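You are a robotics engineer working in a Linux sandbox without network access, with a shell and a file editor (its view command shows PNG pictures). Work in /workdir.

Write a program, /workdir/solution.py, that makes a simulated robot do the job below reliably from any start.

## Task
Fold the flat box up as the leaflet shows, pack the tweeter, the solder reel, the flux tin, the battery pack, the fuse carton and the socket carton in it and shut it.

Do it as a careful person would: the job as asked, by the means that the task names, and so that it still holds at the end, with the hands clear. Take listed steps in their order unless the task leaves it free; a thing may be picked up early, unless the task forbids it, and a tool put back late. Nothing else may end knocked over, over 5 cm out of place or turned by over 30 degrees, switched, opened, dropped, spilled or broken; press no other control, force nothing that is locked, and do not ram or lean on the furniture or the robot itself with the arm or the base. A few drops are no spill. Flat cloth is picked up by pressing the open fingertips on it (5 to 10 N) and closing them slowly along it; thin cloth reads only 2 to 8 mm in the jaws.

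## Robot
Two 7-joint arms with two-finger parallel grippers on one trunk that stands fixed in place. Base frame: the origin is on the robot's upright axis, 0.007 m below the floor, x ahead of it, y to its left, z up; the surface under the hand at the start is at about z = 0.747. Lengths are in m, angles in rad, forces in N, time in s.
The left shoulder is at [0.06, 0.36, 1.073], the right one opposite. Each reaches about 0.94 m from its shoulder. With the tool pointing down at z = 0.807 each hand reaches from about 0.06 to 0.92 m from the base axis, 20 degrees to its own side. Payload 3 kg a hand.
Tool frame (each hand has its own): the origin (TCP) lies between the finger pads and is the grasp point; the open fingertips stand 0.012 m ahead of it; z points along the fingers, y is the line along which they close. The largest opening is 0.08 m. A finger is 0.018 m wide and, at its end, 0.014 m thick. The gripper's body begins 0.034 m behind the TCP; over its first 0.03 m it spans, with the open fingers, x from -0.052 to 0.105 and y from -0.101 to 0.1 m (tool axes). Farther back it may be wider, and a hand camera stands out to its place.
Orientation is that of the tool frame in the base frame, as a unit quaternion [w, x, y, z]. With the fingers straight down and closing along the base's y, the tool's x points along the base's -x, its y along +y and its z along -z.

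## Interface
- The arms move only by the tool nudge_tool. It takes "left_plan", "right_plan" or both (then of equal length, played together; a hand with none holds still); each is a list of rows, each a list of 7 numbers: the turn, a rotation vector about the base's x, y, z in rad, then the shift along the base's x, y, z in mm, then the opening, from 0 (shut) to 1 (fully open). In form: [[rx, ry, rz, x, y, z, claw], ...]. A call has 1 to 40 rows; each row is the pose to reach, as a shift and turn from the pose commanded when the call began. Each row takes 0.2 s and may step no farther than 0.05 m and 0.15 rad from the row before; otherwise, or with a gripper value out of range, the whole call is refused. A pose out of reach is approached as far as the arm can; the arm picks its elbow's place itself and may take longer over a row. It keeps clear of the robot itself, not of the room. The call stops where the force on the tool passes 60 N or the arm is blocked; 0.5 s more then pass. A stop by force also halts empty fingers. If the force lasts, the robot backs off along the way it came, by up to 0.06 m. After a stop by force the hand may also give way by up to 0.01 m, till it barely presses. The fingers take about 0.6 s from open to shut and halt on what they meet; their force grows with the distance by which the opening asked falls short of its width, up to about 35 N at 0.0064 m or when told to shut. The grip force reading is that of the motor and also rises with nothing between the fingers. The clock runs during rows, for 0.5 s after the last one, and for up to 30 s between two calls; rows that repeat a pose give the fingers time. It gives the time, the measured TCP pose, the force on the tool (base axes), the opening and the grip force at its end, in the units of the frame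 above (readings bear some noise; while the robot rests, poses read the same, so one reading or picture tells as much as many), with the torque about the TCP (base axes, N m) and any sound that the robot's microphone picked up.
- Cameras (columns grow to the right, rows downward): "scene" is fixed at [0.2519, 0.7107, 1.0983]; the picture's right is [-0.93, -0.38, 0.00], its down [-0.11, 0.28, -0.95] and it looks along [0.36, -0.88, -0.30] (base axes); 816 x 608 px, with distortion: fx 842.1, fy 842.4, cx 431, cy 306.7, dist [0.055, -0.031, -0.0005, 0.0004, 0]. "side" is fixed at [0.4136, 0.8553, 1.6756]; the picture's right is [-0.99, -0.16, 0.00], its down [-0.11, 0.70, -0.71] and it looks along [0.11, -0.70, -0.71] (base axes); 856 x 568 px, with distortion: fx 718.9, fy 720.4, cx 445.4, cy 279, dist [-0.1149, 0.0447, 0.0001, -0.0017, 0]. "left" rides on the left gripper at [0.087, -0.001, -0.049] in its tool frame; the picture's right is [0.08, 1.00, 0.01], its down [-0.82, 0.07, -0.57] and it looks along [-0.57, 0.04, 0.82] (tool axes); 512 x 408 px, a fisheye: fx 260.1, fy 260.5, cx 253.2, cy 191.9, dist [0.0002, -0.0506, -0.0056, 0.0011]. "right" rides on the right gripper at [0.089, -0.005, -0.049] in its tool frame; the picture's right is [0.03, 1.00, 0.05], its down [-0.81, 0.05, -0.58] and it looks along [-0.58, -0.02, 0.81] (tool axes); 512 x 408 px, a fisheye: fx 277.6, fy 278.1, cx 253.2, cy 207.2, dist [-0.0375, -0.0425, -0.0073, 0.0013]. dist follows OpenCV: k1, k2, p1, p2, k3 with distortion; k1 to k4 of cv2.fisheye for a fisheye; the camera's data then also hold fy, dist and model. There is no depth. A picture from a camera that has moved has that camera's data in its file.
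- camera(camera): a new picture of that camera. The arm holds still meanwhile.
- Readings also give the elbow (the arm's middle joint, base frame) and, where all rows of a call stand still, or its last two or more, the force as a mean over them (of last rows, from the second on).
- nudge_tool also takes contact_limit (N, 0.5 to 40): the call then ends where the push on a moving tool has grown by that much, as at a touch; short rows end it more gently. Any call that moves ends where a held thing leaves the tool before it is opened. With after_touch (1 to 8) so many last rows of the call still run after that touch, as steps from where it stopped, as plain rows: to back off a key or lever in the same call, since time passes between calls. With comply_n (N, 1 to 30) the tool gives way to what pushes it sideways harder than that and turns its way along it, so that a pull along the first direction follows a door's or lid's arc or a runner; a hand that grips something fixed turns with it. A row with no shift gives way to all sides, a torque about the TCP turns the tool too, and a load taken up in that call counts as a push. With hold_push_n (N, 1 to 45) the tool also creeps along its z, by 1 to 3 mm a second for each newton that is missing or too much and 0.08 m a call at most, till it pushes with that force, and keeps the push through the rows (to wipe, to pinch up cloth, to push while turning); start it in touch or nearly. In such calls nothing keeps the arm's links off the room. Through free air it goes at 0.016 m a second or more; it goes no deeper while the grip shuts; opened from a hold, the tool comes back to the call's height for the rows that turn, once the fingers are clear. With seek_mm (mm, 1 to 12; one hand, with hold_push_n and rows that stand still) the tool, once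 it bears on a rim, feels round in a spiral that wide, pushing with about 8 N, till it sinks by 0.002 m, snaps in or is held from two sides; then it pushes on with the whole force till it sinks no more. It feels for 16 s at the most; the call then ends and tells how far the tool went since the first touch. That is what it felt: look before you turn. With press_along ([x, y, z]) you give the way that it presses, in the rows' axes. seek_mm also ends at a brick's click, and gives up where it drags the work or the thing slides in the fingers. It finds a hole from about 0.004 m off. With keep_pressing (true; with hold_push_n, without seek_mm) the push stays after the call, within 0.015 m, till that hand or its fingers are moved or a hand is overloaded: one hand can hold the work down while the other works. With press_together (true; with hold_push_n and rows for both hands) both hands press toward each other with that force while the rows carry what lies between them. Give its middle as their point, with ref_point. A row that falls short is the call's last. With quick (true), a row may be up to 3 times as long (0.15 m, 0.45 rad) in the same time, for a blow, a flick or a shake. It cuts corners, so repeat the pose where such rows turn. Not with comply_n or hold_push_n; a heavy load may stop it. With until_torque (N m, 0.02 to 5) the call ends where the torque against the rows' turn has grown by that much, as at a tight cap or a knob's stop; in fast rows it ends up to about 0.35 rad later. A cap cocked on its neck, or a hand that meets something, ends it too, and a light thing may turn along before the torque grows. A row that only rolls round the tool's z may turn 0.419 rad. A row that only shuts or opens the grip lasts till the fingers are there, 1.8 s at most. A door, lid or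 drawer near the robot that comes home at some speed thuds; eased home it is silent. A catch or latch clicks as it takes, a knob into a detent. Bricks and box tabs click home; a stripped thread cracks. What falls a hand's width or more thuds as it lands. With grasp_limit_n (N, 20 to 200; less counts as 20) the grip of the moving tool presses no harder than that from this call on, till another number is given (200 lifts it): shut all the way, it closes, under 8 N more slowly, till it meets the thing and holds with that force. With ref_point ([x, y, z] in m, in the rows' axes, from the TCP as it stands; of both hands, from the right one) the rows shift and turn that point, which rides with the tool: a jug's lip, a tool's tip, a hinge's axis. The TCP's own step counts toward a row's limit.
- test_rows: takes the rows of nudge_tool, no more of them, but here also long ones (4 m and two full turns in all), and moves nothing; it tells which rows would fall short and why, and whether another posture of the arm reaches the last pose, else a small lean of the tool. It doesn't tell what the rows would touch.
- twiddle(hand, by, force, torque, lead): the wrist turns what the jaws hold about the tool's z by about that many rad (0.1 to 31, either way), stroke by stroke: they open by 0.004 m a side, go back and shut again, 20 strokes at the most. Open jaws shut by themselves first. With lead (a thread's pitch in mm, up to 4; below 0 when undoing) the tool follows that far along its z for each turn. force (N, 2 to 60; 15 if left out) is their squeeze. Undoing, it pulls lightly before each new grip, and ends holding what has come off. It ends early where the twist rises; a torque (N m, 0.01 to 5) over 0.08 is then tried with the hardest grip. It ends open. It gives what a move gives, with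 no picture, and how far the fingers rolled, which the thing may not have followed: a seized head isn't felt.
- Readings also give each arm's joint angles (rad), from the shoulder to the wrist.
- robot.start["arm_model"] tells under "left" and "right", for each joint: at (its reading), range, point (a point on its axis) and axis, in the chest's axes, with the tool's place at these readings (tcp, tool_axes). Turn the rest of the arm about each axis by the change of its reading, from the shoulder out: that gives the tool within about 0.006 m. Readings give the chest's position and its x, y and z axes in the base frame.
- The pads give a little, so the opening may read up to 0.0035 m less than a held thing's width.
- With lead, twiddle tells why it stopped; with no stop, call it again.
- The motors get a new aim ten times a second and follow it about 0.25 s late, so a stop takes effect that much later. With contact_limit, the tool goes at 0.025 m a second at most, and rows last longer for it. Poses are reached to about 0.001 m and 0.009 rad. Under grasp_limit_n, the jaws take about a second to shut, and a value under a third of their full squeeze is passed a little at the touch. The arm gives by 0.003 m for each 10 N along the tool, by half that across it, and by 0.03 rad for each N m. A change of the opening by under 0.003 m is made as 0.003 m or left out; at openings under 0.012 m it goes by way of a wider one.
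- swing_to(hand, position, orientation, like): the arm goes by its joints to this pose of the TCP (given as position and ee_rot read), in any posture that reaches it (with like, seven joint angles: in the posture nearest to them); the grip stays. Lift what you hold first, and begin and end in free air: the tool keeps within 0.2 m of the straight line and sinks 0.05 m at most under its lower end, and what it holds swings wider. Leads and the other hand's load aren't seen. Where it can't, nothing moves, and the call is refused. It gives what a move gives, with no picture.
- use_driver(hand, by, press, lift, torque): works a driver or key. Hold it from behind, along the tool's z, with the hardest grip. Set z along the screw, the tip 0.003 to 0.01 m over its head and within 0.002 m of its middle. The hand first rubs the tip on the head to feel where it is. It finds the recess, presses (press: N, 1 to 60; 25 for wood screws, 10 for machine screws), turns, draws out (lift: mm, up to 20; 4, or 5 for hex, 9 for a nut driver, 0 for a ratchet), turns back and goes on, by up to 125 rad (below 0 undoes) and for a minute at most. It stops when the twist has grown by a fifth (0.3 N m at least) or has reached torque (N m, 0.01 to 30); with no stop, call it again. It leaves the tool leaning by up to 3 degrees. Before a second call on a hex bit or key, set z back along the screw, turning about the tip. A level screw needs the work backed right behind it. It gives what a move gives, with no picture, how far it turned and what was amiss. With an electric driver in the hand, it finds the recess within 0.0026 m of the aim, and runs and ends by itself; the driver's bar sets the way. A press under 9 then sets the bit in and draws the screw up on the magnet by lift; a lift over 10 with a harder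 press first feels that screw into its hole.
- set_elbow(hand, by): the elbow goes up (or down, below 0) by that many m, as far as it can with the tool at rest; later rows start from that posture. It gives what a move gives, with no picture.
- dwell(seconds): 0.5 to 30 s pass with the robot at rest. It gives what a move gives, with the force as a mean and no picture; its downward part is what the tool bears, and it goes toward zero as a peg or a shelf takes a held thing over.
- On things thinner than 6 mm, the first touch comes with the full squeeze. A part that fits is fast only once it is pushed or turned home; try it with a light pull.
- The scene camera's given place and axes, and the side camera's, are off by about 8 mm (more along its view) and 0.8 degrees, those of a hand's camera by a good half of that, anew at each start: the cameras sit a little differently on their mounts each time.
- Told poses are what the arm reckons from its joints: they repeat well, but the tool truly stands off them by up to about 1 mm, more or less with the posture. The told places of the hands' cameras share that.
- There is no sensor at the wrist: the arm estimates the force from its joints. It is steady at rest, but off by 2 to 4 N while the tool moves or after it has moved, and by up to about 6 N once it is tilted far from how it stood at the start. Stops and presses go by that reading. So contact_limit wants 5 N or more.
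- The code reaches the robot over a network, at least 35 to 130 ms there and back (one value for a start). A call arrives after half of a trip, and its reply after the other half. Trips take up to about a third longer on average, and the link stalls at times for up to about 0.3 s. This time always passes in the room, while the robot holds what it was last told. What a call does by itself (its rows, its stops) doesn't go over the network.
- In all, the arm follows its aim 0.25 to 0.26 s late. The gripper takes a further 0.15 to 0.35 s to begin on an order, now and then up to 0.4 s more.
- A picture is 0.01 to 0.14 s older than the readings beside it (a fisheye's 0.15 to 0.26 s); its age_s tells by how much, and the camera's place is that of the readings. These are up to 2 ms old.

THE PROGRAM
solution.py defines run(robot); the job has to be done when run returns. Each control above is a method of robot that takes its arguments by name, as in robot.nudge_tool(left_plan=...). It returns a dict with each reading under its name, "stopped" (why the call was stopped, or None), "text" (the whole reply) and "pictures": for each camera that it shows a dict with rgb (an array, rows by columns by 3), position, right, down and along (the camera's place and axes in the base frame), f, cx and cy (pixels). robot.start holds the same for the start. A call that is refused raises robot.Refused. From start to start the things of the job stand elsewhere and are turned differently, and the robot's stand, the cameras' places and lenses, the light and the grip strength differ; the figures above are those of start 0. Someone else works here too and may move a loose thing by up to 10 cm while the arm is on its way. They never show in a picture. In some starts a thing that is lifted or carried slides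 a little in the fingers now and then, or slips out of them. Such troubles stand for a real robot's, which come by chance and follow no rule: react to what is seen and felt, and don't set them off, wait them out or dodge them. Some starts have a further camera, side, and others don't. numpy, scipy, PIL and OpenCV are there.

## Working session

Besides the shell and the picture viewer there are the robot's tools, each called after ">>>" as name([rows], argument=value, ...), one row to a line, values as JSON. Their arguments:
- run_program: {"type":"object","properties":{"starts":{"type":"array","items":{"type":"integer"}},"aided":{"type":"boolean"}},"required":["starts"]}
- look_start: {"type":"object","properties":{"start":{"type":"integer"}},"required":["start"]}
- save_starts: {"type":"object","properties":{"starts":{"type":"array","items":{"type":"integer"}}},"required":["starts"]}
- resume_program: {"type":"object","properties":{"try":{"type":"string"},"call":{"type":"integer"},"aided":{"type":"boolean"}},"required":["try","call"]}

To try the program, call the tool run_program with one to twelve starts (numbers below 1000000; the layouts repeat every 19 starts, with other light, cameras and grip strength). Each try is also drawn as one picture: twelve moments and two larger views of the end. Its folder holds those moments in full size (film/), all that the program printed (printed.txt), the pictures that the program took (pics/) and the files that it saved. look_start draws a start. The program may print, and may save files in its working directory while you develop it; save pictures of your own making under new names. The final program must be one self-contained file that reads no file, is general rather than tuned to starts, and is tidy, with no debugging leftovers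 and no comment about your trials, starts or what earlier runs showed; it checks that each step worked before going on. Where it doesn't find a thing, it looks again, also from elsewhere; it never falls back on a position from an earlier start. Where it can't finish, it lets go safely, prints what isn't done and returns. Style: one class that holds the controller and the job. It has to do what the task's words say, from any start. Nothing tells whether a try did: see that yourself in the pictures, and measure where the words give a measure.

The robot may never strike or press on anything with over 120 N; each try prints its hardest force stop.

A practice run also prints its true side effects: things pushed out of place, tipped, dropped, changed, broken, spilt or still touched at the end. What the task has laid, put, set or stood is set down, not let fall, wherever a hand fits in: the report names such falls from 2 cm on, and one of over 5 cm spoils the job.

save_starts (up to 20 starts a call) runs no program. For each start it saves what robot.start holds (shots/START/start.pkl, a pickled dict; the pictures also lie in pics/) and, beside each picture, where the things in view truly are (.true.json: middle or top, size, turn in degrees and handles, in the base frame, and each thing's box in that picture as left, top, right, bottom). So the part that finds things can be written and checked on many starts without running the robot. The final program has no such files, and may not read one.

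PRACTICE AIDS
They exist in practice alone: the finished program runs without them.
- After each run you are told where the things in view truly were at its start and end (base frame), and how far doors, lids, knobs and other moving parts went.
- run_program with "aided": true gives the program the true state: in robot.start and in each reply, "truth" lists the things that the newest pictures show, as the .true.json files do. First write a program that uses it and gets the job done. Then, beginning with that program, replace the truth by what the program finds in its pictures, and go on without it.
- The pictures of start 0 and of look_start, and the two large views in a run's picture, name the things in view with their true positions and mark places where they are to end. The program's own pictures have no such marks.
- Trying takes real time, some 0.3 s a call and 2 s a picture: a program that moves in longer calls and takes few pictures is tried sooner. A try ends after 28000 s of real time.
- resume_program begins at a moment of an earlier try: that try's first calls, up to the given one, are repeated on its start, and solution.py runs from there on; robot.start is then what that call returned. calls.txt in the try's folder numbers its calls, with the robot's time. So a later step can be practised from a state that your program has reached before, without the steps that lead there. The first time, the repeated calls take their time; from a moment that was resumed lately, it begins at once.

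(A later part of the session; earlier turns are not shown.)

```bash
cd /workdir && ls -la solution.py dev/sol_172.py dev/sol_165.py && cmp solution.py dev/sol_172.py && wc -l solution.py && grep -n "outside" solution.py | head -30 && cat dev/build.py
```

```text
-rw-r--r-- 1 agent agent 77331 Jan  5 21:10 dev/sol_165.py
-rw-r--r-- 1 agent agent 79786 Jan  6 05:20 dev/sol_172.py
-rw-r--r-- 1 agent agent 79786 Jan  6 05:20 solution.py
1539 solution.py
135:    """A hand camera's picture, blanked outside the lens and where the hand itself shows."""
181:    """The few frames, among these shifts and turns, whose silhouette is lightest inside and darkest outside."""
188:            inside, outside = (sample(view['grey'], project(view, shifts + to_base(frame + [0, 0, 0, by], marks)))
190:            score[i] += np.nansum(np.clip(np.log((inside + 4) / (outside + 4)), -.3, .5), axis=1)
627:def outside(zones, frame, points):
628:    """How far these points lie outside the zones."""
634:    return outside(zones, frame, points) < margin
1371:            return min(outside(LID_ZONES, frame, place), wanted)
g=open('/workdir/dev/geo.py').read(); j=open('/workdir/dev/job.py').read().replace('from geo import *\n','')
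open('/workdir/solution.py','w').write('"""Folds a flat mailer box as its leaflet shows, packs six parts in it and shuts it."""\n'+g.rstrip()+'\n'+j.rstrip()+'\n\n\ndef run(robot):\n    Job(robot).run()\n')
```

```bash
cd /workdir && grep -n "outside(" dev/geo.py dev/job.py && sed -i 's/\boutside(/off_zones(/g' dev/geo.py dev/job.py && python dev/build.py && diff solution.py dev/sol_172.py; python -c "
import ast,sys
src=open('/workdir/solution.py').read(); ast.parse(src); exec(compile(src,'s','exec'),{}); print('ok')" && python -m pyflakes solution.py 2>&1 | head; cp solution.py dev/sol_173.py; grep -n "open(\|truth\|imwrite\|np.save\|pickle" solution.py
```

```text
dev/job.py:170:def outside(zones, frame, points):
dev/job.py:177:    return outside(zones, frame, points) < margin
dev/job.py:914:            return min(outside(LID_ZONES, frame, place), wanted)
627c627
< def off_zones(zones, frame, points):
---
> def outside(zones, frame, points):
634c634
<     return off_zones(zones, frame, points) < margin
---
>     return outside(zones, frame, points) < margin
1371c1371
<             return min(off_zones(LID_ZONES, frame, place), wanted)
---
>             return min(outside(LID_ZONES, frame, place), wanted)
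ok
python3.13: No module named pyflakes
```

>>> run_program(starts=[43702,47501,47505,47515,47504,47508,47511,47513,47500,47503,47509,47512])

```text
start 43702: the program ran to its end; ended at 3704 s after 1959 calls; force stops 0; side effects: none; picture: runs/172_start43702/film.png
truly, at the start (base frame, m): flat box middle [0.519, -0.024, 0.74], turned -169.0 degrees; tweeter middle [0.42, 0.284, 0.749], turned -144.0 degrees; flat box inside top [0.519, -0.025, 0.741], turned -169.0 degrees; solder reel middle [0.726, 0.275, 0.748], turned -28.0 degrees; flux tin middle [0.607, 0.236, 0.747], turned -136.0 degrees; battery pack middle [0.564, -0.469, 0.746], turned -157.0 degrees; fuse carton middle [0.742, -0.351, 0.747], turned 104.0 degrees; socket carton middle [0.7, -0.451, 0.748], turned 147.0 degrees; flat box inner wall middle [0.49, 0.129, 0.74], turned to 0.0 degrees (shut 90.0, open 0.0); flat box left front ear middle [0.616, 0.103, 0.74], turned to -0.0 degrees (shut 90.0, open 0.0); flat box wall top middle [0.495, 0.104, 0.74], turned to -0.0 degrees (shut 90.0, open 0.0); flat box front wall middle [0.5, 0.079, 0.74], turned to -0.0 degrees (shut 90.0, open 0.0); flat box right lid wing middle [0.45, -0.247, 0.74], turned to 0.0 degrees (shut 90.0, open 0.0); flat box left side middle [0.636, -0.002, 0.74], turned to 0.0 degrees (shut 90.0, open 0.0); flat box lid flap middle [0.574, -0.316, 0.74], turned to 0.0 degrees (shut 90.0, open 0.0); flat box lid middle [0.557, -0.224, 0.74], turned to 0.0 degrees (shut 90.0, open 0.0)
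truly, at the end (base frame, m): flat box middle [0.56, 0.054, 0.74], turned 179.0 degrees; tweeter middle [0.553, 0.013, 0.752], turned -138.0 degrees; flat box inside top [0.56, 0.052, 0.741], turned 179.0 degrees; solder reel middle [0.602, 0.013, 0.751], turned -56.0 degrees; flux tin middle [0.503, 0.018, 0.75], turned -94.0 degrees; battery pack middle [0.556, 0.077, 0.749], turned 178.0 degrees; fuse carton middle [0.502, 0.078, 0.75], turned 178.0 degrees; socket carton middle [0.615, 0.076, 0.751], turned 179.0 degrees; flat box lid middle [0.56, 0.049, 0.786], turned to 89.2 degrees (shut 90.0, open 0.0); flat box wall top middle [0.561, 0.133, 0.785], turned to 86.8 degrees (shut 90.0, open 0.0); flat box lid flap middle [0.561, 0.125, 0.77], turned to 90.7 degrees (shut 90.0, open 0.0); flat box inner wall middle [0.561, 0.129, 0.763], turned to 92.3 degrees (shut 90.0, open 0.0); flat box front wall middle [0.561, 0.136, 0.762], turned to 89.3 degrees (shut 90.0, open 0.0); flat box left lid wing middle [0.653, 0.051, 0.769], turned to 87.4 degrees (shut 90.0, open 0.0); flat box right lid wing middle [0.467, 0.053, 0.769], turned to 87.4 degrees (shut 90.0, open 0.0); flat box left front ear middle [0.629, 0.132, 0.763], turned to 89.6 degrees (shut 90.0, open 0.0)
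truly, parts that move: flat box inner wall turns from 90 (shut) to 0 (open) degrees: 0 at the start, 0 to 110.3 on the way, 92.3 at the end; flat box left front ear turns from 90 (shut) to 0 (open) degrees: -0 at the start, -18.2 to 138.7 on the way, 89.6 at the end; flat box wall top turns from 90 (shut) to 0 (open) degrees: -0 at the start, -0 to 98.6 on the way, 86.8 at the end; flat box front wall turns from 90 (shut) to 0 (open) degrees: -0 at the start, -0 to 94 on the way, 89.3 at the end; flat box right lid wing turns from 90 (shut) to 0 (open) degrees: 0 at the start, 0 to 111.6 on the way, 87.4 at the end; flat box left side turns from 90 (shut) to 0 (open) degrees: 0 at the start, 0 to 144.2 on the way, 89 at the end; flat box lid flap turns from 90 (shut) to 0 (open) degrees: 0 at the start, 0 to 124.9 on the way, 90.7 at the end; flat box lid turns from 90 (shut) to 0 (open) degrees: 0 at the start, -0.5 to 89.2 on the way, 89.2 at the end
Setback in packing the fuse carton: the carton was missed
The box is folded, packed and shut.

start 47501: the program ran to its end; ended at 2079 s after 1190 calls; force stops 0; side effects: none; picture: runs/172_start47501/film.png
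truly, at the start (base frame, m): flat box middle [0.558, 0.194, 0.75], turned 145.0 degrees; tweeter middle [0.531, -0.247, 0.758], turned -88.0 degrees; flat box inside top [0.557, 0.193, 0.751], turned 145.0 degrees; solder reel middle [0.562, 0.428, 0.758], turned -79.0 degrees; flux tin middle [0.453, -0.296, 0.757], turned -30.0 degrees; battery pack middle [0.378, 0.327, 0.756], turned 62.0 degrees; fuse carton middle [0.639, 0.432, 0.758], turned -68.0 degrees; socket carton middle [0.649, -0.369, 0.758], turned 143.0 degrees; flat box right front ear middle [0.521, 0.35, 0.75], turned to -0.0 degrees (shut 90.0, open 0.0); blue jack plug middle [0.513, 0.538, 0.755], turned 147.0 degrees; flat box left lid wing middle [0.53, -0.037, 0.75], turned to 0.0 degrees (shut 90.0, open 0.0); flat box inner wall middle [0.646, 0.322, 0.75], turned to 0.0 degrees (shut 90.0, open 0.0); flat box wall top middle [0.632, 0.301, 0.75], turned to -0.0 degrees (shut 90.0, open 0.0); flat box front wall middle [0.617, 0.28, 0.75], turned to -0.0 degrees (shut 90.0, open 0.0); flat box right side middle [0.46, 0.262, 0.75], turned to 0.0 degrees (shut 90.0, open 0.0); green jack plug middle [0.448, 0.581, 0.755], turned -169.0 degrees
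truly, at the end (base frame, m): flat box middle [0.561, 0.055, 0.75], turned -174.0 degrees; tweeter middle [0.565, 0.013, 0.761], turned -95.0 degrees; flat box inside top [0.561, 0.053, 0.751], turned -174.0 degrees; solder reel middle [0.614, 0.021, 0.761], turned -116.0 degrees; flux tin middle [0.515, 0.009, 0.76], turned 139.0 degrees; battery pack middle [0.556, 0.076, 0.759], turned 6.0 degrees; fuse carton middle [0.5, 0.069, 0.761], turned -174.0 degrees; socket carton middle [0.614, 0.081, 0.761], turned -174.0 degrees; flat box lid middle [0.561, 0.049, 0.794], turned to 92.5 degrees (shut 90.0, open 0.0); flat box wall top middle [0.553, 0.133, 0.795], turned to 86.0 degrees (shut 90.0, open 0.0); flat box lid flap middle [0.553, 0.125, 0.774], turned to 87.3 degrees (shut 90.0, open 0.0); flat box inner wall middle [0.553, 0.129, 0.773], turned to 93.1 degrees (shut 90.0, open 0.0); flat box front wall middle [0.552, 0.136, 0.772], turned to 89.4 degrees (shut 90.0, open 0.0); flat box left lid wing middle [0.653, 0.061, 0.776], turned to 87.5 degrees (shut 90.0, open 0.0); flat box right lid wing middle [0.469, 0.042, 0.776], turned to 87.5 degrees (shut 90.0, open 0.0); flat box left front ear middle [0.621, 0.14, 0.773], turned to 89.6 degrees (shut 90.0, open 0.0)
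truly, parts that move: flat box right front ear turns from 90 (shut) to 0 (open) degrees: -0 at the start, -10.3 to 139.4 on the way, 89.6 at the end; flat box left lid wing turns from 90 (shut) to 0 (open) degrees: 0 at the start, 0 to 103.7 on the way, 87.5 at the end; flat box inner wall turns from 90 (shut) to 0 (open) degrees: 0 at the start, 0 to 109.6 on the way, 93.1 at the end; flat box wall top turns from 90 (shut) to 0 (open) degrees: -0 at the start, -0 to 98.4 on the way, 86 at the end; flat box front wall turns from 90 (shut) to 0 (open) degrees: -0 at the start, -0 to 93.5 on the way, 89.4 at the end; flat box right side turns from 90 (shut) to 0 (open) degrees: 0 at the start, 0 to 141.3 on the way, 89.2 at the end; flat box right back ear turns from 90 (shut) to 0 (open) degrees: 0 at the start, -10.6 to 159.6 on the way, 92.1 at the end; flat box left front ear turns from 90 (shut) to 0 (open) degrees: -0 at the start, -18.2 to 138.5 on the way, 89.6 at the end
The box is folded, packed and shut.

start 47505: the program ran to its end; ended at 1627 s after 1024 calls; force stops 1, the hardest at 60 N; side effects: none; picture: runs/172_start47505/film.png
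truly, at the start (base frame, m): flat box middle [0.532, 0.061, 0.736], turned -176.0 degrees; tweeter middle [0.587, 0.359, 0.745], turned 160.0 degrees; flat box inside top [0.532, 0.06, 0.738], turned -176.0 degrees; solder reel middle [0.679, -0.215, 0.745], turned 140.0 degrees; flux tin middle [0.504, 0.293, 0.744], turned -41.0 degrees; battery pack middle [0.394, -0.274, 0.742], turned -67.0 degrees; fuse carton middle [0.609, 0.291, 0.744], turned -178.0 degrees; socket carton middle [0.552, -0.312, 0.744], turned 127.0 degrees; flat box lid middle [0.546, -0.142, 0.736], turned to 0.0 degrees (shut 90.0, open 0.0); flat box right lid wing middle [0.437, -0.152, 0.736], turned to 0.0 degrees (shut 90.0, open 0.0); flat box lid flap middle [0.553, -0.236, 0.736], turned to 0.0 degrees (shut 90.0, open 0.0); flat box back wall middle [0.539, -0.043, 0.736], turned to -0.0 degrees (shut 90.0, open 0.0); flat box right back ear middle [0.421, -0.051, 0.736], turned to 0.0 degrees (shut 90.0, open 0.0); flat box left lid wing middle [0.655, -0.137, 0.736], turned to 0.0 degrees (shut 90.0, open 0.0); flat box left back ear middle [0.658, -0.034, 0.736], turned to 0.0 degrees (shut 90.0, open 0.0); flat box inner wall middle [0.521, 0.216, 0.736], turned to 0.0 degrees (shut 90.0, open 0.0)
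truly, at the end (base frame, m): flat box middle [0.417, 0.066, 0.736], turned -179.0 degrees; tweeter middle [0.418, 0.024, 0.748], turned -170.0 degrees; flat box inside top [0.417, 0.064, 0.738], turned -179.0 degrees; solder reel middle [0.465, 0.029, 0.748], turned 86.0 degrees; flux tin middle [0.366, 0.024, 0.747], turned 1.0 degrees; battery pack middle [0.397, -0.396, 0.742], turned -96.0 degrees; fuse carton middle [0.609, 0.291, 0.744], turned -178.0 degrees; socket carton middle [0.562, -0.36, 0.744], turned 180.0 degrees; flat box lid flap middle [0.42, -0.216, 0.784], turned to 64.5 degrees (shut 90.0, open 0.0); flat box lid middle [0.419, -0.136, 0.753], turned to 3.8 degrees (shut 90.0, open 0.0); flat box wall top middle [0.415, 0.144, 0.781], turned to 87.8 degrees (shut 90.0, open 0.0); flat box left lid wing middle [0.522, -0.135, 0.768], turned to 53.6 degrees (shut 90.0, open 0.0); flat box right lid wing middle [0.316, -0.138, 0.767], turned to 50.4 degrees (shut 90.0, open 0.0); flat box left front ear middle [0.484, 0.145, 0.759], turned to 89.6 degrees (shut 90.0, open 0.0); flat box front wall middle [0.415, 0.148, 0.759], turned to 89.3 degrees (shut 90.0, open 0.0); flat box inner wall middle [0.415, 0.14, 0.759], turned to 91.3 degrees (shut 90.0, open 0.0)
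truly, parts that move: flat box lid turns from 90 (shut) to 0 (open) degrees: 0 at the start, -0.2 to 7.7 on the way, 3.8 at the end; flat box right lid wing turns from 90 (shut) to 0 (open) degrees: 0 at the start, 0 to 96.1 on the way, 50.4 at the end; flat box lid flap turns from 90 (shut) to 0 (open) degrees: 0 at the start, 0 to 123 on the way, 64.5 at the end; flat box back wall turns from 90 (shut) to 0 (open) degrees: -0 at the start, -0.1 to 5.8 on the way, 5.8 at the end; flat box right back ear turns from 90 (shut) to 0 (open) degrees: 0 at the start, -10.5 to 157.6 on the way, 90.9 at the end; flat box left lid wing turns from 90 (shut) to 0 (open) degrees: 0 at the start, 0 to 102.6 on the way, 53.6 at the end; flat box left back ear turns from 90 (shut) to 0 (open) degrees: 0 at the start, -11.1 to 157.1 on the way, 90.5 at the end; flat box inner wall turns from 90 (shut) to 0 (open) degrees: 0 at the start, 0 to 109.2 on the way, 91.3 at the end
Setback in folding the near side: stopped in row 1 (right hand): the force on the tool passed its limit at 60 N (the readings are from after the stop); the commanded pose is now the measured one
Setback in setting the sides upright: out of reach
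Carrying the battery pack: stopped in row 5 (right hand): the held thing left the tool; the commanded pose is now the measured one
Setback in packing the battery pack: stopped in row 6 (right hand): the arm was blocked (forearm on something outside); the commanded pose is now the measured one
Setback in packing the battery pack: out of reach
Setback in packing the battery pack: out of reach
Setback in packing the battery pack: out of reach
Setback in packing the battery pack: out of reach
Setback in packing the battery pack: out of reach
Setback in packing the battery pack: out of reach
Gave up packing the battery pack. Not done: packing the parts, moving the box back, shutting the lid

start 47515: the program ran to its end; ended at 2259 s after 1234 calls; force stops 0; side effects: none; picture: runs/172_start47515/film.png
truly, at the start (base frame, m): flat box middle [0.625, -0.066, 0.749], turned -172.0 degrees; tweeter middle [0.507, 0.227, 0.757], turned -139.0 degrees; flat box inside top [0.626, -0.068, 0.75], turned -172.0 degrees; solder reel middle [0.694, -0.443, 0.758], turned 102.0 degrees; flux tin middle [0.763, 0.136, 0.756], turned -8.0 degrees; battery pack middle [0.554, -0.494, 0.756], turned 16.0 degrees; fuse carton middle [0.66, 0.265, 0.756], turned 53.0 degrees; socket carton middle [0.5, -0.303, 0.757], turned 67.0 degrees; flat box inner wall middle [0.604, 0.088, 0.749], turned to 0.0 degrees (shut 90.0, open 0.0); flat box left front ear middle [0.728, 0.056, 0.749], turned to -0.0 degrees (shut 90.0, open 0.0); flat box wall top middle [0.607, 0.063, 0.749], turned to -0.0 degrees (shut 90.0, open 0.0); flat box front wall middle [0.611, 0.037, 0.749], turned to -0.0 degrees (shut 90.0, open 0.0); flat box right lid wing middle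 [0.546, -0.285, 0.749], turned to 0.0 degrees (shut 90.0, open 0.0); flat box right back ear middle [0.522, -0.185, 0.749], turned to 0.0 degrees (shut 90.0, open 0.0); flat box left side middle [0.743, -0.049, 0.749], turned to 0.0 degrees (shut 90.0, open 0.0); flat box right front ear middle [0.493, 0.023, 0.749], turned to -0.0 degrees (shut 90.0, open 0.0)
truly, at the end (base frame, m): flat box middle [0.567, 0.054, 0.749], turned -179.0 degrees; tweeter middle [0.57, 0.012, 0.76], turned -123.0 degrees; flat box inside top [0.567, 0.052, 0.75], turned -179.0 degrees; solder reel middle [0.617, 0.017, 0.761], turned 87.0 degrees; flux tin middle [0.519, 0.013, 0.759], turned 93.0 degrees; battery pack middle [0.564, 0.073, 0.759], turned 0.0 degrees; fuse carton middle [0.51, 0.074, 0.759], turned 1.0 degrees; socket carton middle [0.623, 0.076, 0.76], turned 1.0 degrees; flat box lid middle [0.567, 0.048, 0.792], turned to 92.9 degrees (shut 90.0, open 0.0); flat box wall top middle [0.566, 0.132, 0.794], turned to 85.4 degrees (shut 90.0, open 0.0); flat box lid flap middle [0.566, 0.124, 0.772], turned to 87.0 degrees (shut 90.0, open 0.0); flat box inner wall middle [0.566, 0.129, 0.772], turned to 93.6 degrees (shut 90.0, open 0.0); flat box front wall middle [0.566, 0.136, 0.771], turned to 89.4 degrees (shut 90.0, open 0.0); flat box left lid wing middle [0.66, 0.052, 0.775], turned to 87.5 degrees (shut 90.0, open 0.0); flat box right lid wing middle [0.474, 0.049, 0.775], turned to 87.5 degrees (shut 90.0, open 0.0); flat box left front ear middle [0.634, 0.133, 0.772], turned to 89.6 degrees (shut 90.0, open 0.0)
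truly, parts that move: flat box inner wall turns from 90 (shut) to 0 (open) degrees: 0 at the start, 0 to 109.8 on the way, 93.6 at the end; flat box left front ear turns from 90 (shut) to 0 (open) degrees: -0 at the start, -12.6 to 139.2 on the way, 89.6 at the end; flat box wall top turns from 90 (shut) to 0 (open) degrees: -0 at the start, -0 to 99 on the way, 85.4 at the end; flat box front wall turns from 90 (shut) to 0 (open) degrees: -0 at the start, -0 to 93.6 on the way, 89.4 at the end; flat box right lid wing turns from 90 (shut) to 0 (open) degrees: 0 at the start, 0 to 118.9 on the way, 87.5 at the end; flat box right back ear turns from 90 (shut) to 0 (open) degrees: 0 at the start, -10 to 159.9 on the way, 92.4 at the end; flat box left side turns from 90 (shut) to 0 (open) degrees: 0 at the start, 0 to 142.8 on the way, 89.3 at the end; flat box right front ear turns from 90 (shut) to 0 (open) degrees: -0 at the start, -9.8 to 140.3 on the way, 89.6 at the end
Setback in moving the solder reel aside: the solder reel was missed
Setback in folding the far wing: it found no way there; nothing moved
The box is folded, packed and shut.

start 47504: the program ran to its end; ended at 6244 s after 4398 calls; force stops 1, the hardest at 60 N; side effects: none; picture: runs/172_start47504/film.png
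truly, at the start (base frame, m): flat box middle [0.599, 0.006, 0.748], turned 143.0 degrees; tweeter middle [0.516, -0.364, 0.757], turned -143.0 degrees; flat box inside top [0.598, 0.005, 0.75], turned 143.0 degrees; solder reel middle [0.69, -0.284, 0.757], turned -146.0 degrees; flux tin middle [0.511, 0.28, 0.755], turned 34.0 degrees; battery pack middle [0.456, 0.167, 0.755], turned 127.0 degrees; fuse carton middle [0.423, -0.327, 0.756], turned 179.0 degrees; socket carton middle [0.8, 0.254, 0.757], turned 89.0 degrees; flat box right front ear middle [0.569, 0.163, 0.748], turned to -0.0 degrees (shut 90.0, open 0.0); flat box left lid wing middle [0.561, -0.224, 0.748], turned to 0.0 degrees (shut 90.0, open 0.0); flat box right side middle [0.504, 0.079, 0.748], turned to 0.0 degrees (shut 90.0, open 0.0); flat box lid flap middle [0.418, -0.231, 0.748], turned to 0.0 degrees (shut 90.0, open 0.0); flat box lid middle [0.476, -0.155, 0.748], turned to 0.0 degrees (shut 90.0, open 0.0); flat box left back ear middle [0.631, -0.148, 0.748], turned to 0.0 degrees (shut 90.0, open 0.0); flat box front wall middle [0.662, 0.089, 0.748], turned to -0.0 degrees (shut 90.0, open 0.0); flat box right back ear middle [0.441, -0.004, 0.748], turned to 0.0 degrees (shut 90.0, open 0.0)
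truly, at the end (base frame, m): flat box middle [0.492, -0.03, 0.748], turned 176.0 degrees; tweeter middle [0.532, -0.435, 0.757], turned -153.0 degrees; flat box inside top [0.492, -0.032, 0.75], turned 176.0 degrees; solder reel middle [0.69, -0.284, 0.757], turned -146.0 degrees; flux tin middle [0.511, 0.308, 0.755], turned 37.0 degrees; battery pack middle [0.596, 0.292, 0.755], turned 174.0 degrees; fuse carton middle [0.394, -0.411, 0.756], turned 171.0 degrees; socket carton middle [0.8, 0.254, 0.757], turned 89.0 degrees; flat box inner wall middle [0.502, 0.11, 0.781], turned to 37.1 degrees (shut 90.0, open 0.0); flat box wall top middle [0.501, 0.098, 0.76], turned to 14.5 degrees (shut 90.0, open 0.0); flat box front wall middle [0.499, 0.073, 0.753], turned to 12.7 degrees (shut 90.0, open 0.0); flat box right front ear middle [0.425, 0.059, 0.775], turned to 78.5 degrees (shut 90.0, open 0.0); flat box back wall middle [0.484, -0.134, 0.748], turned to -0.2 degrees (shut 90.0, open 0.0); flat box right back ear middle [0.381, -0.126, 0.77], turned to -6.2 degrees (shut 90.0, open 0.0); flat box left front ear middle [0.571, 0.049, 0.776], turned to 77.4 degrees (shut 90.0, open 0.0); flat box lid middle [0.477, -0.233, 0.748], turned to 0.1 degrees (shut 90.0, open 0.0)
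truly, parts that move: flat box right front ear turns from 90 (shut) to 0 (open) degrees: -0 at the start, -21 to 141.1 on the way, 78.5 at the end; flat box left lid wing turns from 90 (shut) to 0 (open) degrees: 0 at the start, 0 to 0.8 on the way, 0.8 at the end; flat box right side turns from 90 (shut) to 0 (open) degrees: 0 at the start, 0 to 145.6 on the way, 80.1 at the end; flat box lid flap turns from 90 (shut) to 0 (open) degrees: 0 at the start, 0 to 0.6 on the way, -0 at the end; flat box lid turns from 90 (shut) to 0 (open) degrees: 0 at the start, -1.5 to 0.2 on the way, 0.1 at the end; flat box left back ear turns from 90 (shut) to 0 (open) degrees: 0 at the start, -17.1 to 0.1 on the way, -3.3 at the end; flat box front wall turns from 90 (shut) to 0 (open) degrees: -0 at the start, -0.1 to 93.6 on the way, 12.7 at the end; flat box right back ear turns from 90 (shut) to 0 (open) degrees: 0 at the start, -21.4 to 0.1 on the way, -6.2 at the end
Setback in folding the far side: stopped in row 4 (left hand): the force on the tool passed its limit at 60 N (the readings are from after the stop); the commanded pose is now the measured one
Carrying the tweeter: stopped in row 1 (right hand): the held thing left the tool; the commanded pose is now the measured one
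Gave up locking the front wall. Not done: locking the front wall, folding the near back ear, folding the far back ear, raising the back wall, laying out the lid, folding the near wing, folding the far wing, folding the flap, packing the parts, moving the box back, shutting the lid

start 47508: the program ran to its end; ended at 2943 s after 1580 calls; force stops 0; side effects: none; picture: runs/172_start47508/film.png
truly, at the start (base frame, m): flat box middle [0.703, -0.104, 0.742], turned 169.0 degrees; tweeter middle [0.631, 0.235, 0.752], turned 167.0 degrees; flat box inside top [0.703, -0.105, 0.744], turned 169.0 degrees; solder reel middle [0.512, -0.144, 0.75], turned -46.0 degrees; flux tin middle [0.809, 0.163, 0.75], turned -119.0 degrees; battery pack middle [0.541, 0.021, 0.749], turned 165.0 degrees; fuse carton middle [0.91, -0.404, 0.751], turned -100.0 degrees; socket carton middle [0.65, -0.462, 0.751], turned -39.0 degrees; flat box right lid wing middle [0.558, -0.286, 0.742], turned to 0.0 degrees (shut 90.0, open 0.0); flat box lid middle [0.666, -0.303, 0.742], turned to 0.0 degrees (shut 90.0, open 0.0); flat box lid flap middle [0.649, -0.396, 0.742], turned to 0.0 degrees (shut 90.0, open 0.0); flat box right back ear middle [0.568, -0.184, 0.742], turned to 0.0 degrees (shut 90.0, open 0.0); flat box back wall middle [0.684, -0.206, 0.742], turned to -0.0 degrees (shut 90.0, open 0.0); flat box left lid wing middle [0.773, -0.326, 0.742], turned to 0.0 degrees (shut 90.0, open 0.0); yellow jack plug middle [0.572, 0.372, 0.748], turned 165.0 degrees; flat box left back ear middle [0.801, -0.227, 0.742], turned to 0.0 degrees (shut 90.0, open 0.0)
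truly, at the end (base frame, m): flat box middle [0.565, 0.044, 0.742], turned 176.0 degrees; tweeter middle [0.561, 0.0, 0.755], turned 177.0 degrees; flat box inside top [0.565, 0.042, 0.744], turned 176.0 degrees; solder reel middle [0.611, 0.003, 0.753], turned -115.0 degrees; flux tin middle [0.511, 0.005, 0.753], turned -77.0 degrees; battery pack middle [0.561, 0.064, 0.752], turned 176.0 degrees; fuse carton middle [0.508, 0.069, 0.754], turned 176.0 degrees; socket carton middle [0.622, 0.062, 0.754], turned -4.0 degrees; flat box lid middle [0.565, 0.037, 0.787], turned to 93.2 degrees (shut 90.0, open 0.0); flat box wall top middle [0.571, 0.122, 0.788], turned to 85.8 degrees (shut 90.0, open 0.0); flat box lid flap middle [0.57, 0.114, 0.768], turned to 86.4 degrees (shut 90.0, open 0.0); flat box inner wall middle [0.57, 0.119, 0.766], turned to 93.3 degrees (shut 90.0, open 0.0); flat box front wall middle [0.571, 0.126, 0.765], turned to 89.4 degrees (shut 90.0, open 0.0); flat box right lid wing middle [0.472, 0.046, 0.769], turned to 87.5 degrees (shut 90.0, open 0.0); flat box left lid wing middle [0.658, 0.033, 0.769], turned to 87.5 degrees (shut 90.0, open 0.0); flat box right front ear middle [0.503, 0.127, 0.765], turned to 89.6 degrees (shut 90.0, open 0.0)
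truly, parts that move: flat box right lid wing turns from 90 (shut) to 0 (open) degrees: 0 at the start, 0 to 113.4 on the way, 87.5 at the end; flat box lid turns from 90 (shut) to 0 (open) degrees: 0 at the start, -0.1 to 93.2 on the way, 93.2 at the end; flat box lid flap turns from 90 (shut) to 0 (open) degrees: 0 at the start, 0 to 120.2 on the way, 86.4 at the end; flat box right back ear turns from 90 (shut) to 0 (open) degrees: 0 at the start, -14.3 to 157.8 on the way, 89.4 at the end; flat box back wall turns from 90 (shut) to 0 (open) degrees: -0 at the start, -0.2 to 90.6 on the way, 87.4 at the end; flat box left lid wing turns from 90 (shut) to 0 (open) degrees: 0 at the start, 0 to 108.2 on the way, 87.5 at the end; flat box left back ear turns from 90 (shut) to 0 (open) degrees: 0 at the start, -12.8 to 157.1 on the way, 89.5 at the end; flat box right side turns from 90 (shut) to 0 (open) degrees: 0 at the start, 0 to 143 on the way, 89.2 at the end
The box is folded, packed and shut.

start 47511: the program ran to its end; ended at 2338 s after 1275 calls; force stops 0; side effects: none; picture: runs/172_start47511/film.png
truly, at the start (base frame, m): flat box middle [0.539, -0.021, 0.734], turned 167.0 degrees; tweeter middle [0.659, 0.204, 0.742], turned 11.0 degrees; flat box inside top [0.538, -0.023, 0.735], turned 167.0 degrees; solder reel middle [0.591, 0.192, 0.742], turned 102.0 degrees; flux tin middle [0.565, 0.262, 0.741], turned -35.0 degrees; battery pack middle [0.666, -0.238, 0.74], turned -119.0 degrees; fuse carton middle [0.346, -0.325, 0.741], turned -58.0 degrees; socket carton middle [0.595, -0.462, 0.742], turned -161.0 degrees; flat box lid flap middle [0.473, -0.312, 0.734], turned to 0.0 degrees (shut 90.0, open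 0.0); flat box lid middle [0.494, -0.219, 0.734], turned to 0.0 degrees (shut 90.0, open 0.0); flat box inner wall middle [0.573, 0.131, 0.734], turned to 0.0 degrees (shut 90.0, open 0.0); flat box left front ear middle [0.679, 0.057, 0.734], turned to -0.0 degrees (shut 90.0, open 0.0); flat box wall top middle [0.568, 0.106, 0.734], turned to -0.0 degrees (shut 90.0, open 0.0); flat box left lid wing middle [0.6, -0.246, 0.734], turned to 0.0 degrees (shut 90.0, open 0.0); flat box front wall middle [0.562, 0.081, 0.734], turned to -0.0 degrees (shut 90.0, open 0.0); flat box right lid wing middle [0.387, -0.198, 0.734], turned to 0.0 degrees (shut 90.0, open 0.0)
truly, at the end (base frame, m): flat box middle [0.5, 0.057, 0.734], turned 177.0 degrees; tweeter middle [0.499, 0.012, 0.745], turned 18.0 degrees; flat box inside top [0.499, 0.055, 0.735], turned 177.0 degrees; solder reel middle [0.546, 0.013, 0.745], turned 86.0 degrees; flux tin middle [0.448, 0.018, 0.744], turned 11.0 degrees; fuse carton middle [0.444, 0.08, 0.744], turned -4.0 degrees; flat box lid middle [0.499, 0.05, 0.776], turned to 94.7 degrees (shut 90.0, open 0.0); flat box wall top middle [0.504, 0.135, 0.779], turned to 86.9 degrees (shut 90.0, open 0.0); flat box inner wall middle [0.504, 0.131, 0.757], turned to 92.2 degrees (shut 90.0, open 0.0); flat box lid flap middle [0.503, 0.127, 0.754], turned to 85.0 degrees (shut 90.0, open 0.0); flat box front wall middle [0.504, 0.138, 0.756], turned to 89.4 degrees (shut 90.0, open 0.0); flat box left front ear middle [0.572, 0.131, 0.756], turned to 89.6 degrees (shut 90.0, open 0.0); flat box right front ear middle [0.436, 0.139, 0.756], turned to 89.6 degrees (shut 90.0, open 0.0); flat box left lid wing middle [0.592, 0.047, 0.758],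 turned to 87.6 degrees (shut 90.0, open 0.0); flat box right lid wing middle [0.407, 0.057, 0.758], turned to 87.6 degrees (shut 90.0, open 0.0); flat box left side middle [0.596, 0.051, 0.756], turned to 89.6 degrees (shut 90.0, open 0.0)
truly, parts that move: flat box lid flap turns from 90 (shut) to 0 (open) degrees: 0 at the start, 0 to 121.7 on the way, 85 at the end; flat box lid turns from 90 (shut) to 0 (open) degrees: 0 at the start, 0 to 94.7 on the way, 94.7 at the end; flat box inner wall turns from 90 (shut) to 0 (open) degrees: 0 at the start, 0 to 109.4 on the way, 92.2 at the end; flat box left front ear turns from 90 (shut) to 0 (open) degrees: -0 at the start, -11.1 to 137.3 on the way, 89.6 at the end; flat box wall top turns from 90 (shut) to 0 (open) degrees: -0 at the start, -0 to 98.9 on the way, 86.9 at the end; flat box left lid wing turns from 90 (shut) to 0 (open) degrees: 0 at the start, 0 to 107 on the way, 87.6 at the end; flat box front wall turns from 90 (shut) to 0 (open) degrees: -0 at the start, -0 to 94 on the way, 89.4 at the end; flat box right lid wing turns from 90 (shut) to 0 (open) degrees: 0 at the start, 0 to 111.8 on the way, 87.6 at the end
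The box is folded, packed and shut.

start 47513: the program ran to its end; ended at 2667 s after 1370 calls; force stops 0; side effects: none; picture: runs/172_start47513/film.png
truly, at the start (base frame, m): flat box middle [0.555, 0.038, 0.732], turned -12.0 degrees; tweeter middle [0.694, -0.28, 0.742], turned 163.0 degrees; flat box inside top [0.555, 0.04, 0.733], turned -12.0 degrees; solder reel middle [0.801, 0.329, 0.741], turned -79.0 degrees; flux tin middle [0.443, 0.279, 0.74], turned 2.0 degrees; battery pack middle [0.51, 0.425, 0.739], turned 175.0 degrees; fuse carton middle [0.558, -0.332, 0.74], turned 123.0 degrees; socket carton middle [0.635, -0.416, 0.741], turned 57.0 degrees; flat box inner wall middle [0.523, -0.114, 0.732], turned to 0.0 degrees (shut 90.0, open 0.0); flat box lid middle [0.597, 0.237, 0.732], turned to 0.0 degrees (shut 90.0, open 0.0); flat box left lid wing middle [0.491, 0.263, 0.732], turned to 0.0 degrees (shut 90.0, open 0.0); flat box wall top middle [0.528, -0.089, 0.732], turned to -0.0 degrees (shut 90.0, open 0.0); flat box back wall middle [0.577, 0.14, 0.732], turned to -0.0 degrees (shut 90.0, open 0.0); flat box right front ear middle [0.649, -0.091, 0.732], turned to -0.0 degrees (shut 90.0, open 0.0); flat box left back ear middle [0.46, 0.165, 0.732], turned to 0.0 degrees (shut 90.0, open 0.0); flat box front wall middle [0.533, -0.064, 0.732], turned to -0.0 degrees (shut 90.0, open 0.0)
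truly, at the end (base frame, m): flat box middle [0.558, -0.115, 0.732], turned 6.0 degrees; tweeter middle [0.553, -0.073, 0.745], turned 154.0 degrees; flat box inside top [0.557, -0.113, 0.733], turned 6.0 degrees; solder reel middle [0.601, -0.072, 0.744], turned -17.0 degrees; flux tin middle [0.502, -0.079, 0.743], turned -12.0 degrees; battery pack middle [0.556, -0.138, 0.742], turned -173.0 degrees; fuse carton middle [0.501, -0.144, 0.743], turned -174.0 degrees; socket carton middle [0.616, -0.13, 0.744], turned -173.0 degrees; flat box lid middle [0.557, -0.11, 0.776], turned to 91.1 degrees (shut 90.0, open 0.0); flat box wall top middle [0.566, -0.193, 0.777], turned to 87.1 degrees (shut 90.0, open 0.0); flat box lid flap middle [0.565, -0.186, 0.756], turned to 89.1 degrees (shut 90.0, open 0.0); flat box inner wall middle [0.565, -0.189, 0.755], turned to 91.9 degrees (shut 90.0, open 0.0); flat box front wall middle [0.566, -0.196, 0.755], turned to 89.3 degrees (shut 90.0, open 0.0); flat box left lid wing middle [0.465, -0.122, 0.758], turned to 87.5 degrees (shut 90.0, open 0.0); flat box right lid wing middle [0.65, -0.103, 0.758], turned to 87.5 degrees (shut 90.0, open 0.0); flat box left front ear middle [0.498, -0.2, 0.755], turned to 89.6 degrees (shut 90.0, open 0.0)
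truly, parts that move: flat box inner wall turns from 90 (shut) to 0 (open) degrees: 0 at the start, 0 to 109.9 on the way, 91.9 at the end; flat box lid turns from 90 (shut) to 0 (open) degrees: 0 at the start, 0 to 91.1 on the way, 91.1 at the end; flat box left lid wing turns from 90 (shut) to 0 (open) degrees: 0 at the start, 0 to 111.1 on the way, 87.5 at the end; flat box wall top turns from 90 (shut) to 0 (open) degrees: -0 at the start, -0 to 98.8 on the way, 87.1 at the end; flat box back wall turns from 90 (shut) to 0 (open) degrees: -0 at the start, -0.3 to 90.6 on the way, 90 at the end; flat box right front ear turns from 90 (shut) to 0 (open) degrees: -0 at the start, -15.4 to 138.6 on the way, 89.6 at the end; flat box left back ear turns from 90 (shut) to 0 (open) degrees: 0 at the start, -17.1 to 158.4 on the way, 91.7 at the end; flat box front wall turns from 90 (shut) to 0 (open) degrees: -0 at the start, -0 to 93.9 on the way, 89.3 at the end
The box is folded, packed and shut.

start 47500: the program ran to its end; ended at 1906 s after 1057 calls; force stops 0; side effects: none; picture: runs/172_start47500/film.png
truly, at the start (base frame, m): flat box middle [0.524, 0.015, 0.748], turned 165.0 degrees; tweeter middle [0.661, -0.309, 0.758], turned 138.0 degrees; flat box inside top [0.524, 0.013, 0.75], turned 165.0 degrees; solder reel middle [0.635, 0.259, 0.757], turned -100.0 degrees; flux tin middle [0.458, 0.216, 0.756], turned -141.0 degrees; battery pack middle [0.785, 0.122, 0.755], turned -19.0 degrees; fuse carton middle [0.508, -0.397, 0.755], turned 33.0 degrees; socket carton middle [0.581, -0.432, 0.757], turned 171.0 degrees; flat box inner wall middle [0.565, 0.165, 0.748], turned to 0.0 degrees (shut 90.0, open 0.0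); flat box wall top middle [0.558, 0.14, 0.748], turned to -0.0 degrees (shut 90.0, open 0.0); flat box front wall middle [0.551, 0.116, 0.748], turned to -0.0 degrees (shut 90.0, open 0.0); flat box right front ear middle [0.437, 0.149, 0.748], turned to -0.0 degrees (shut 90.0, open 0.0); flat box lid flap middle [0.447, -0.273, 0.748], turned to 0.0 degrees (shut 90.0, open 0.0); flat box left front ear middle [0.667, 0.087, 0.748], turned to -0.0 degrees (shut 90.0, open 0.0); flat box right side middle [0.409, 0.046, 0.748], turned to 0.0 degrees (shut 90.0, open 0.0); flat box lid middle [0.472, -0.182, 0.748], turned to -0.0 degrees (shut 90.0, open 0.0)
truly, at the end (base frame, m): flat box middle [0.561, 0.055, 0.748], turned 178.0 degrees; tweeter middle [0.56, 0.013, 0.761], turned 135.0 degrees; flat box inside top [0.561, 0.053, 0.75], turned 178.0 degrees; solder reel middle [0.608, 0.016, 0.76], turned -128.0 degrees; flux tin middle [0.509, 0.018, 0.759], turned -91.0 degrees; battery pack middle [0.56, 0.08, 0.758], turned -3.0 degrees; fuse carton middle [0.504, 0.081, 0.758], turned -2.0 degrees; socket carton middle [0.619, 0.076, 0.76], turned 178.0 degrees; flat box lid middle [0.561, 0.048, 0.793], turned to 93.1 degrees (shut 90.0, open 0.0); flat box wall top middle [0.565, 0.134, 0.793], turned to 87.8 degrees (shut 90.0, open 0.0); flat box lid flap middle [0.564, 0.125, 0.774], turned to 86.4 degrees (shut 90.0, open 0.0); flat box inner wall middle [0.564, 0.13, 0.771], turned to 91.2 degrees (shut 90.0, open 0.0); flat box front wall middle [0.565, 0.137, 0.771], turned to 89.3 degrees (shut 90.0, open 0.0); flat box left lid wing middle [0.654, 0.047, 0.776], turned to 87.5 degrees (shut 90.0, open 0.0); flat box right lid wing middle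 [0.469, 0.054, 0.776], turned to 87.5 degrees (shut 90.0, open 0.0); flat box left front ear middle [0.633, 0.131, 0.771], turned to 89.6 degrees (shut 90.0, open 0.0)
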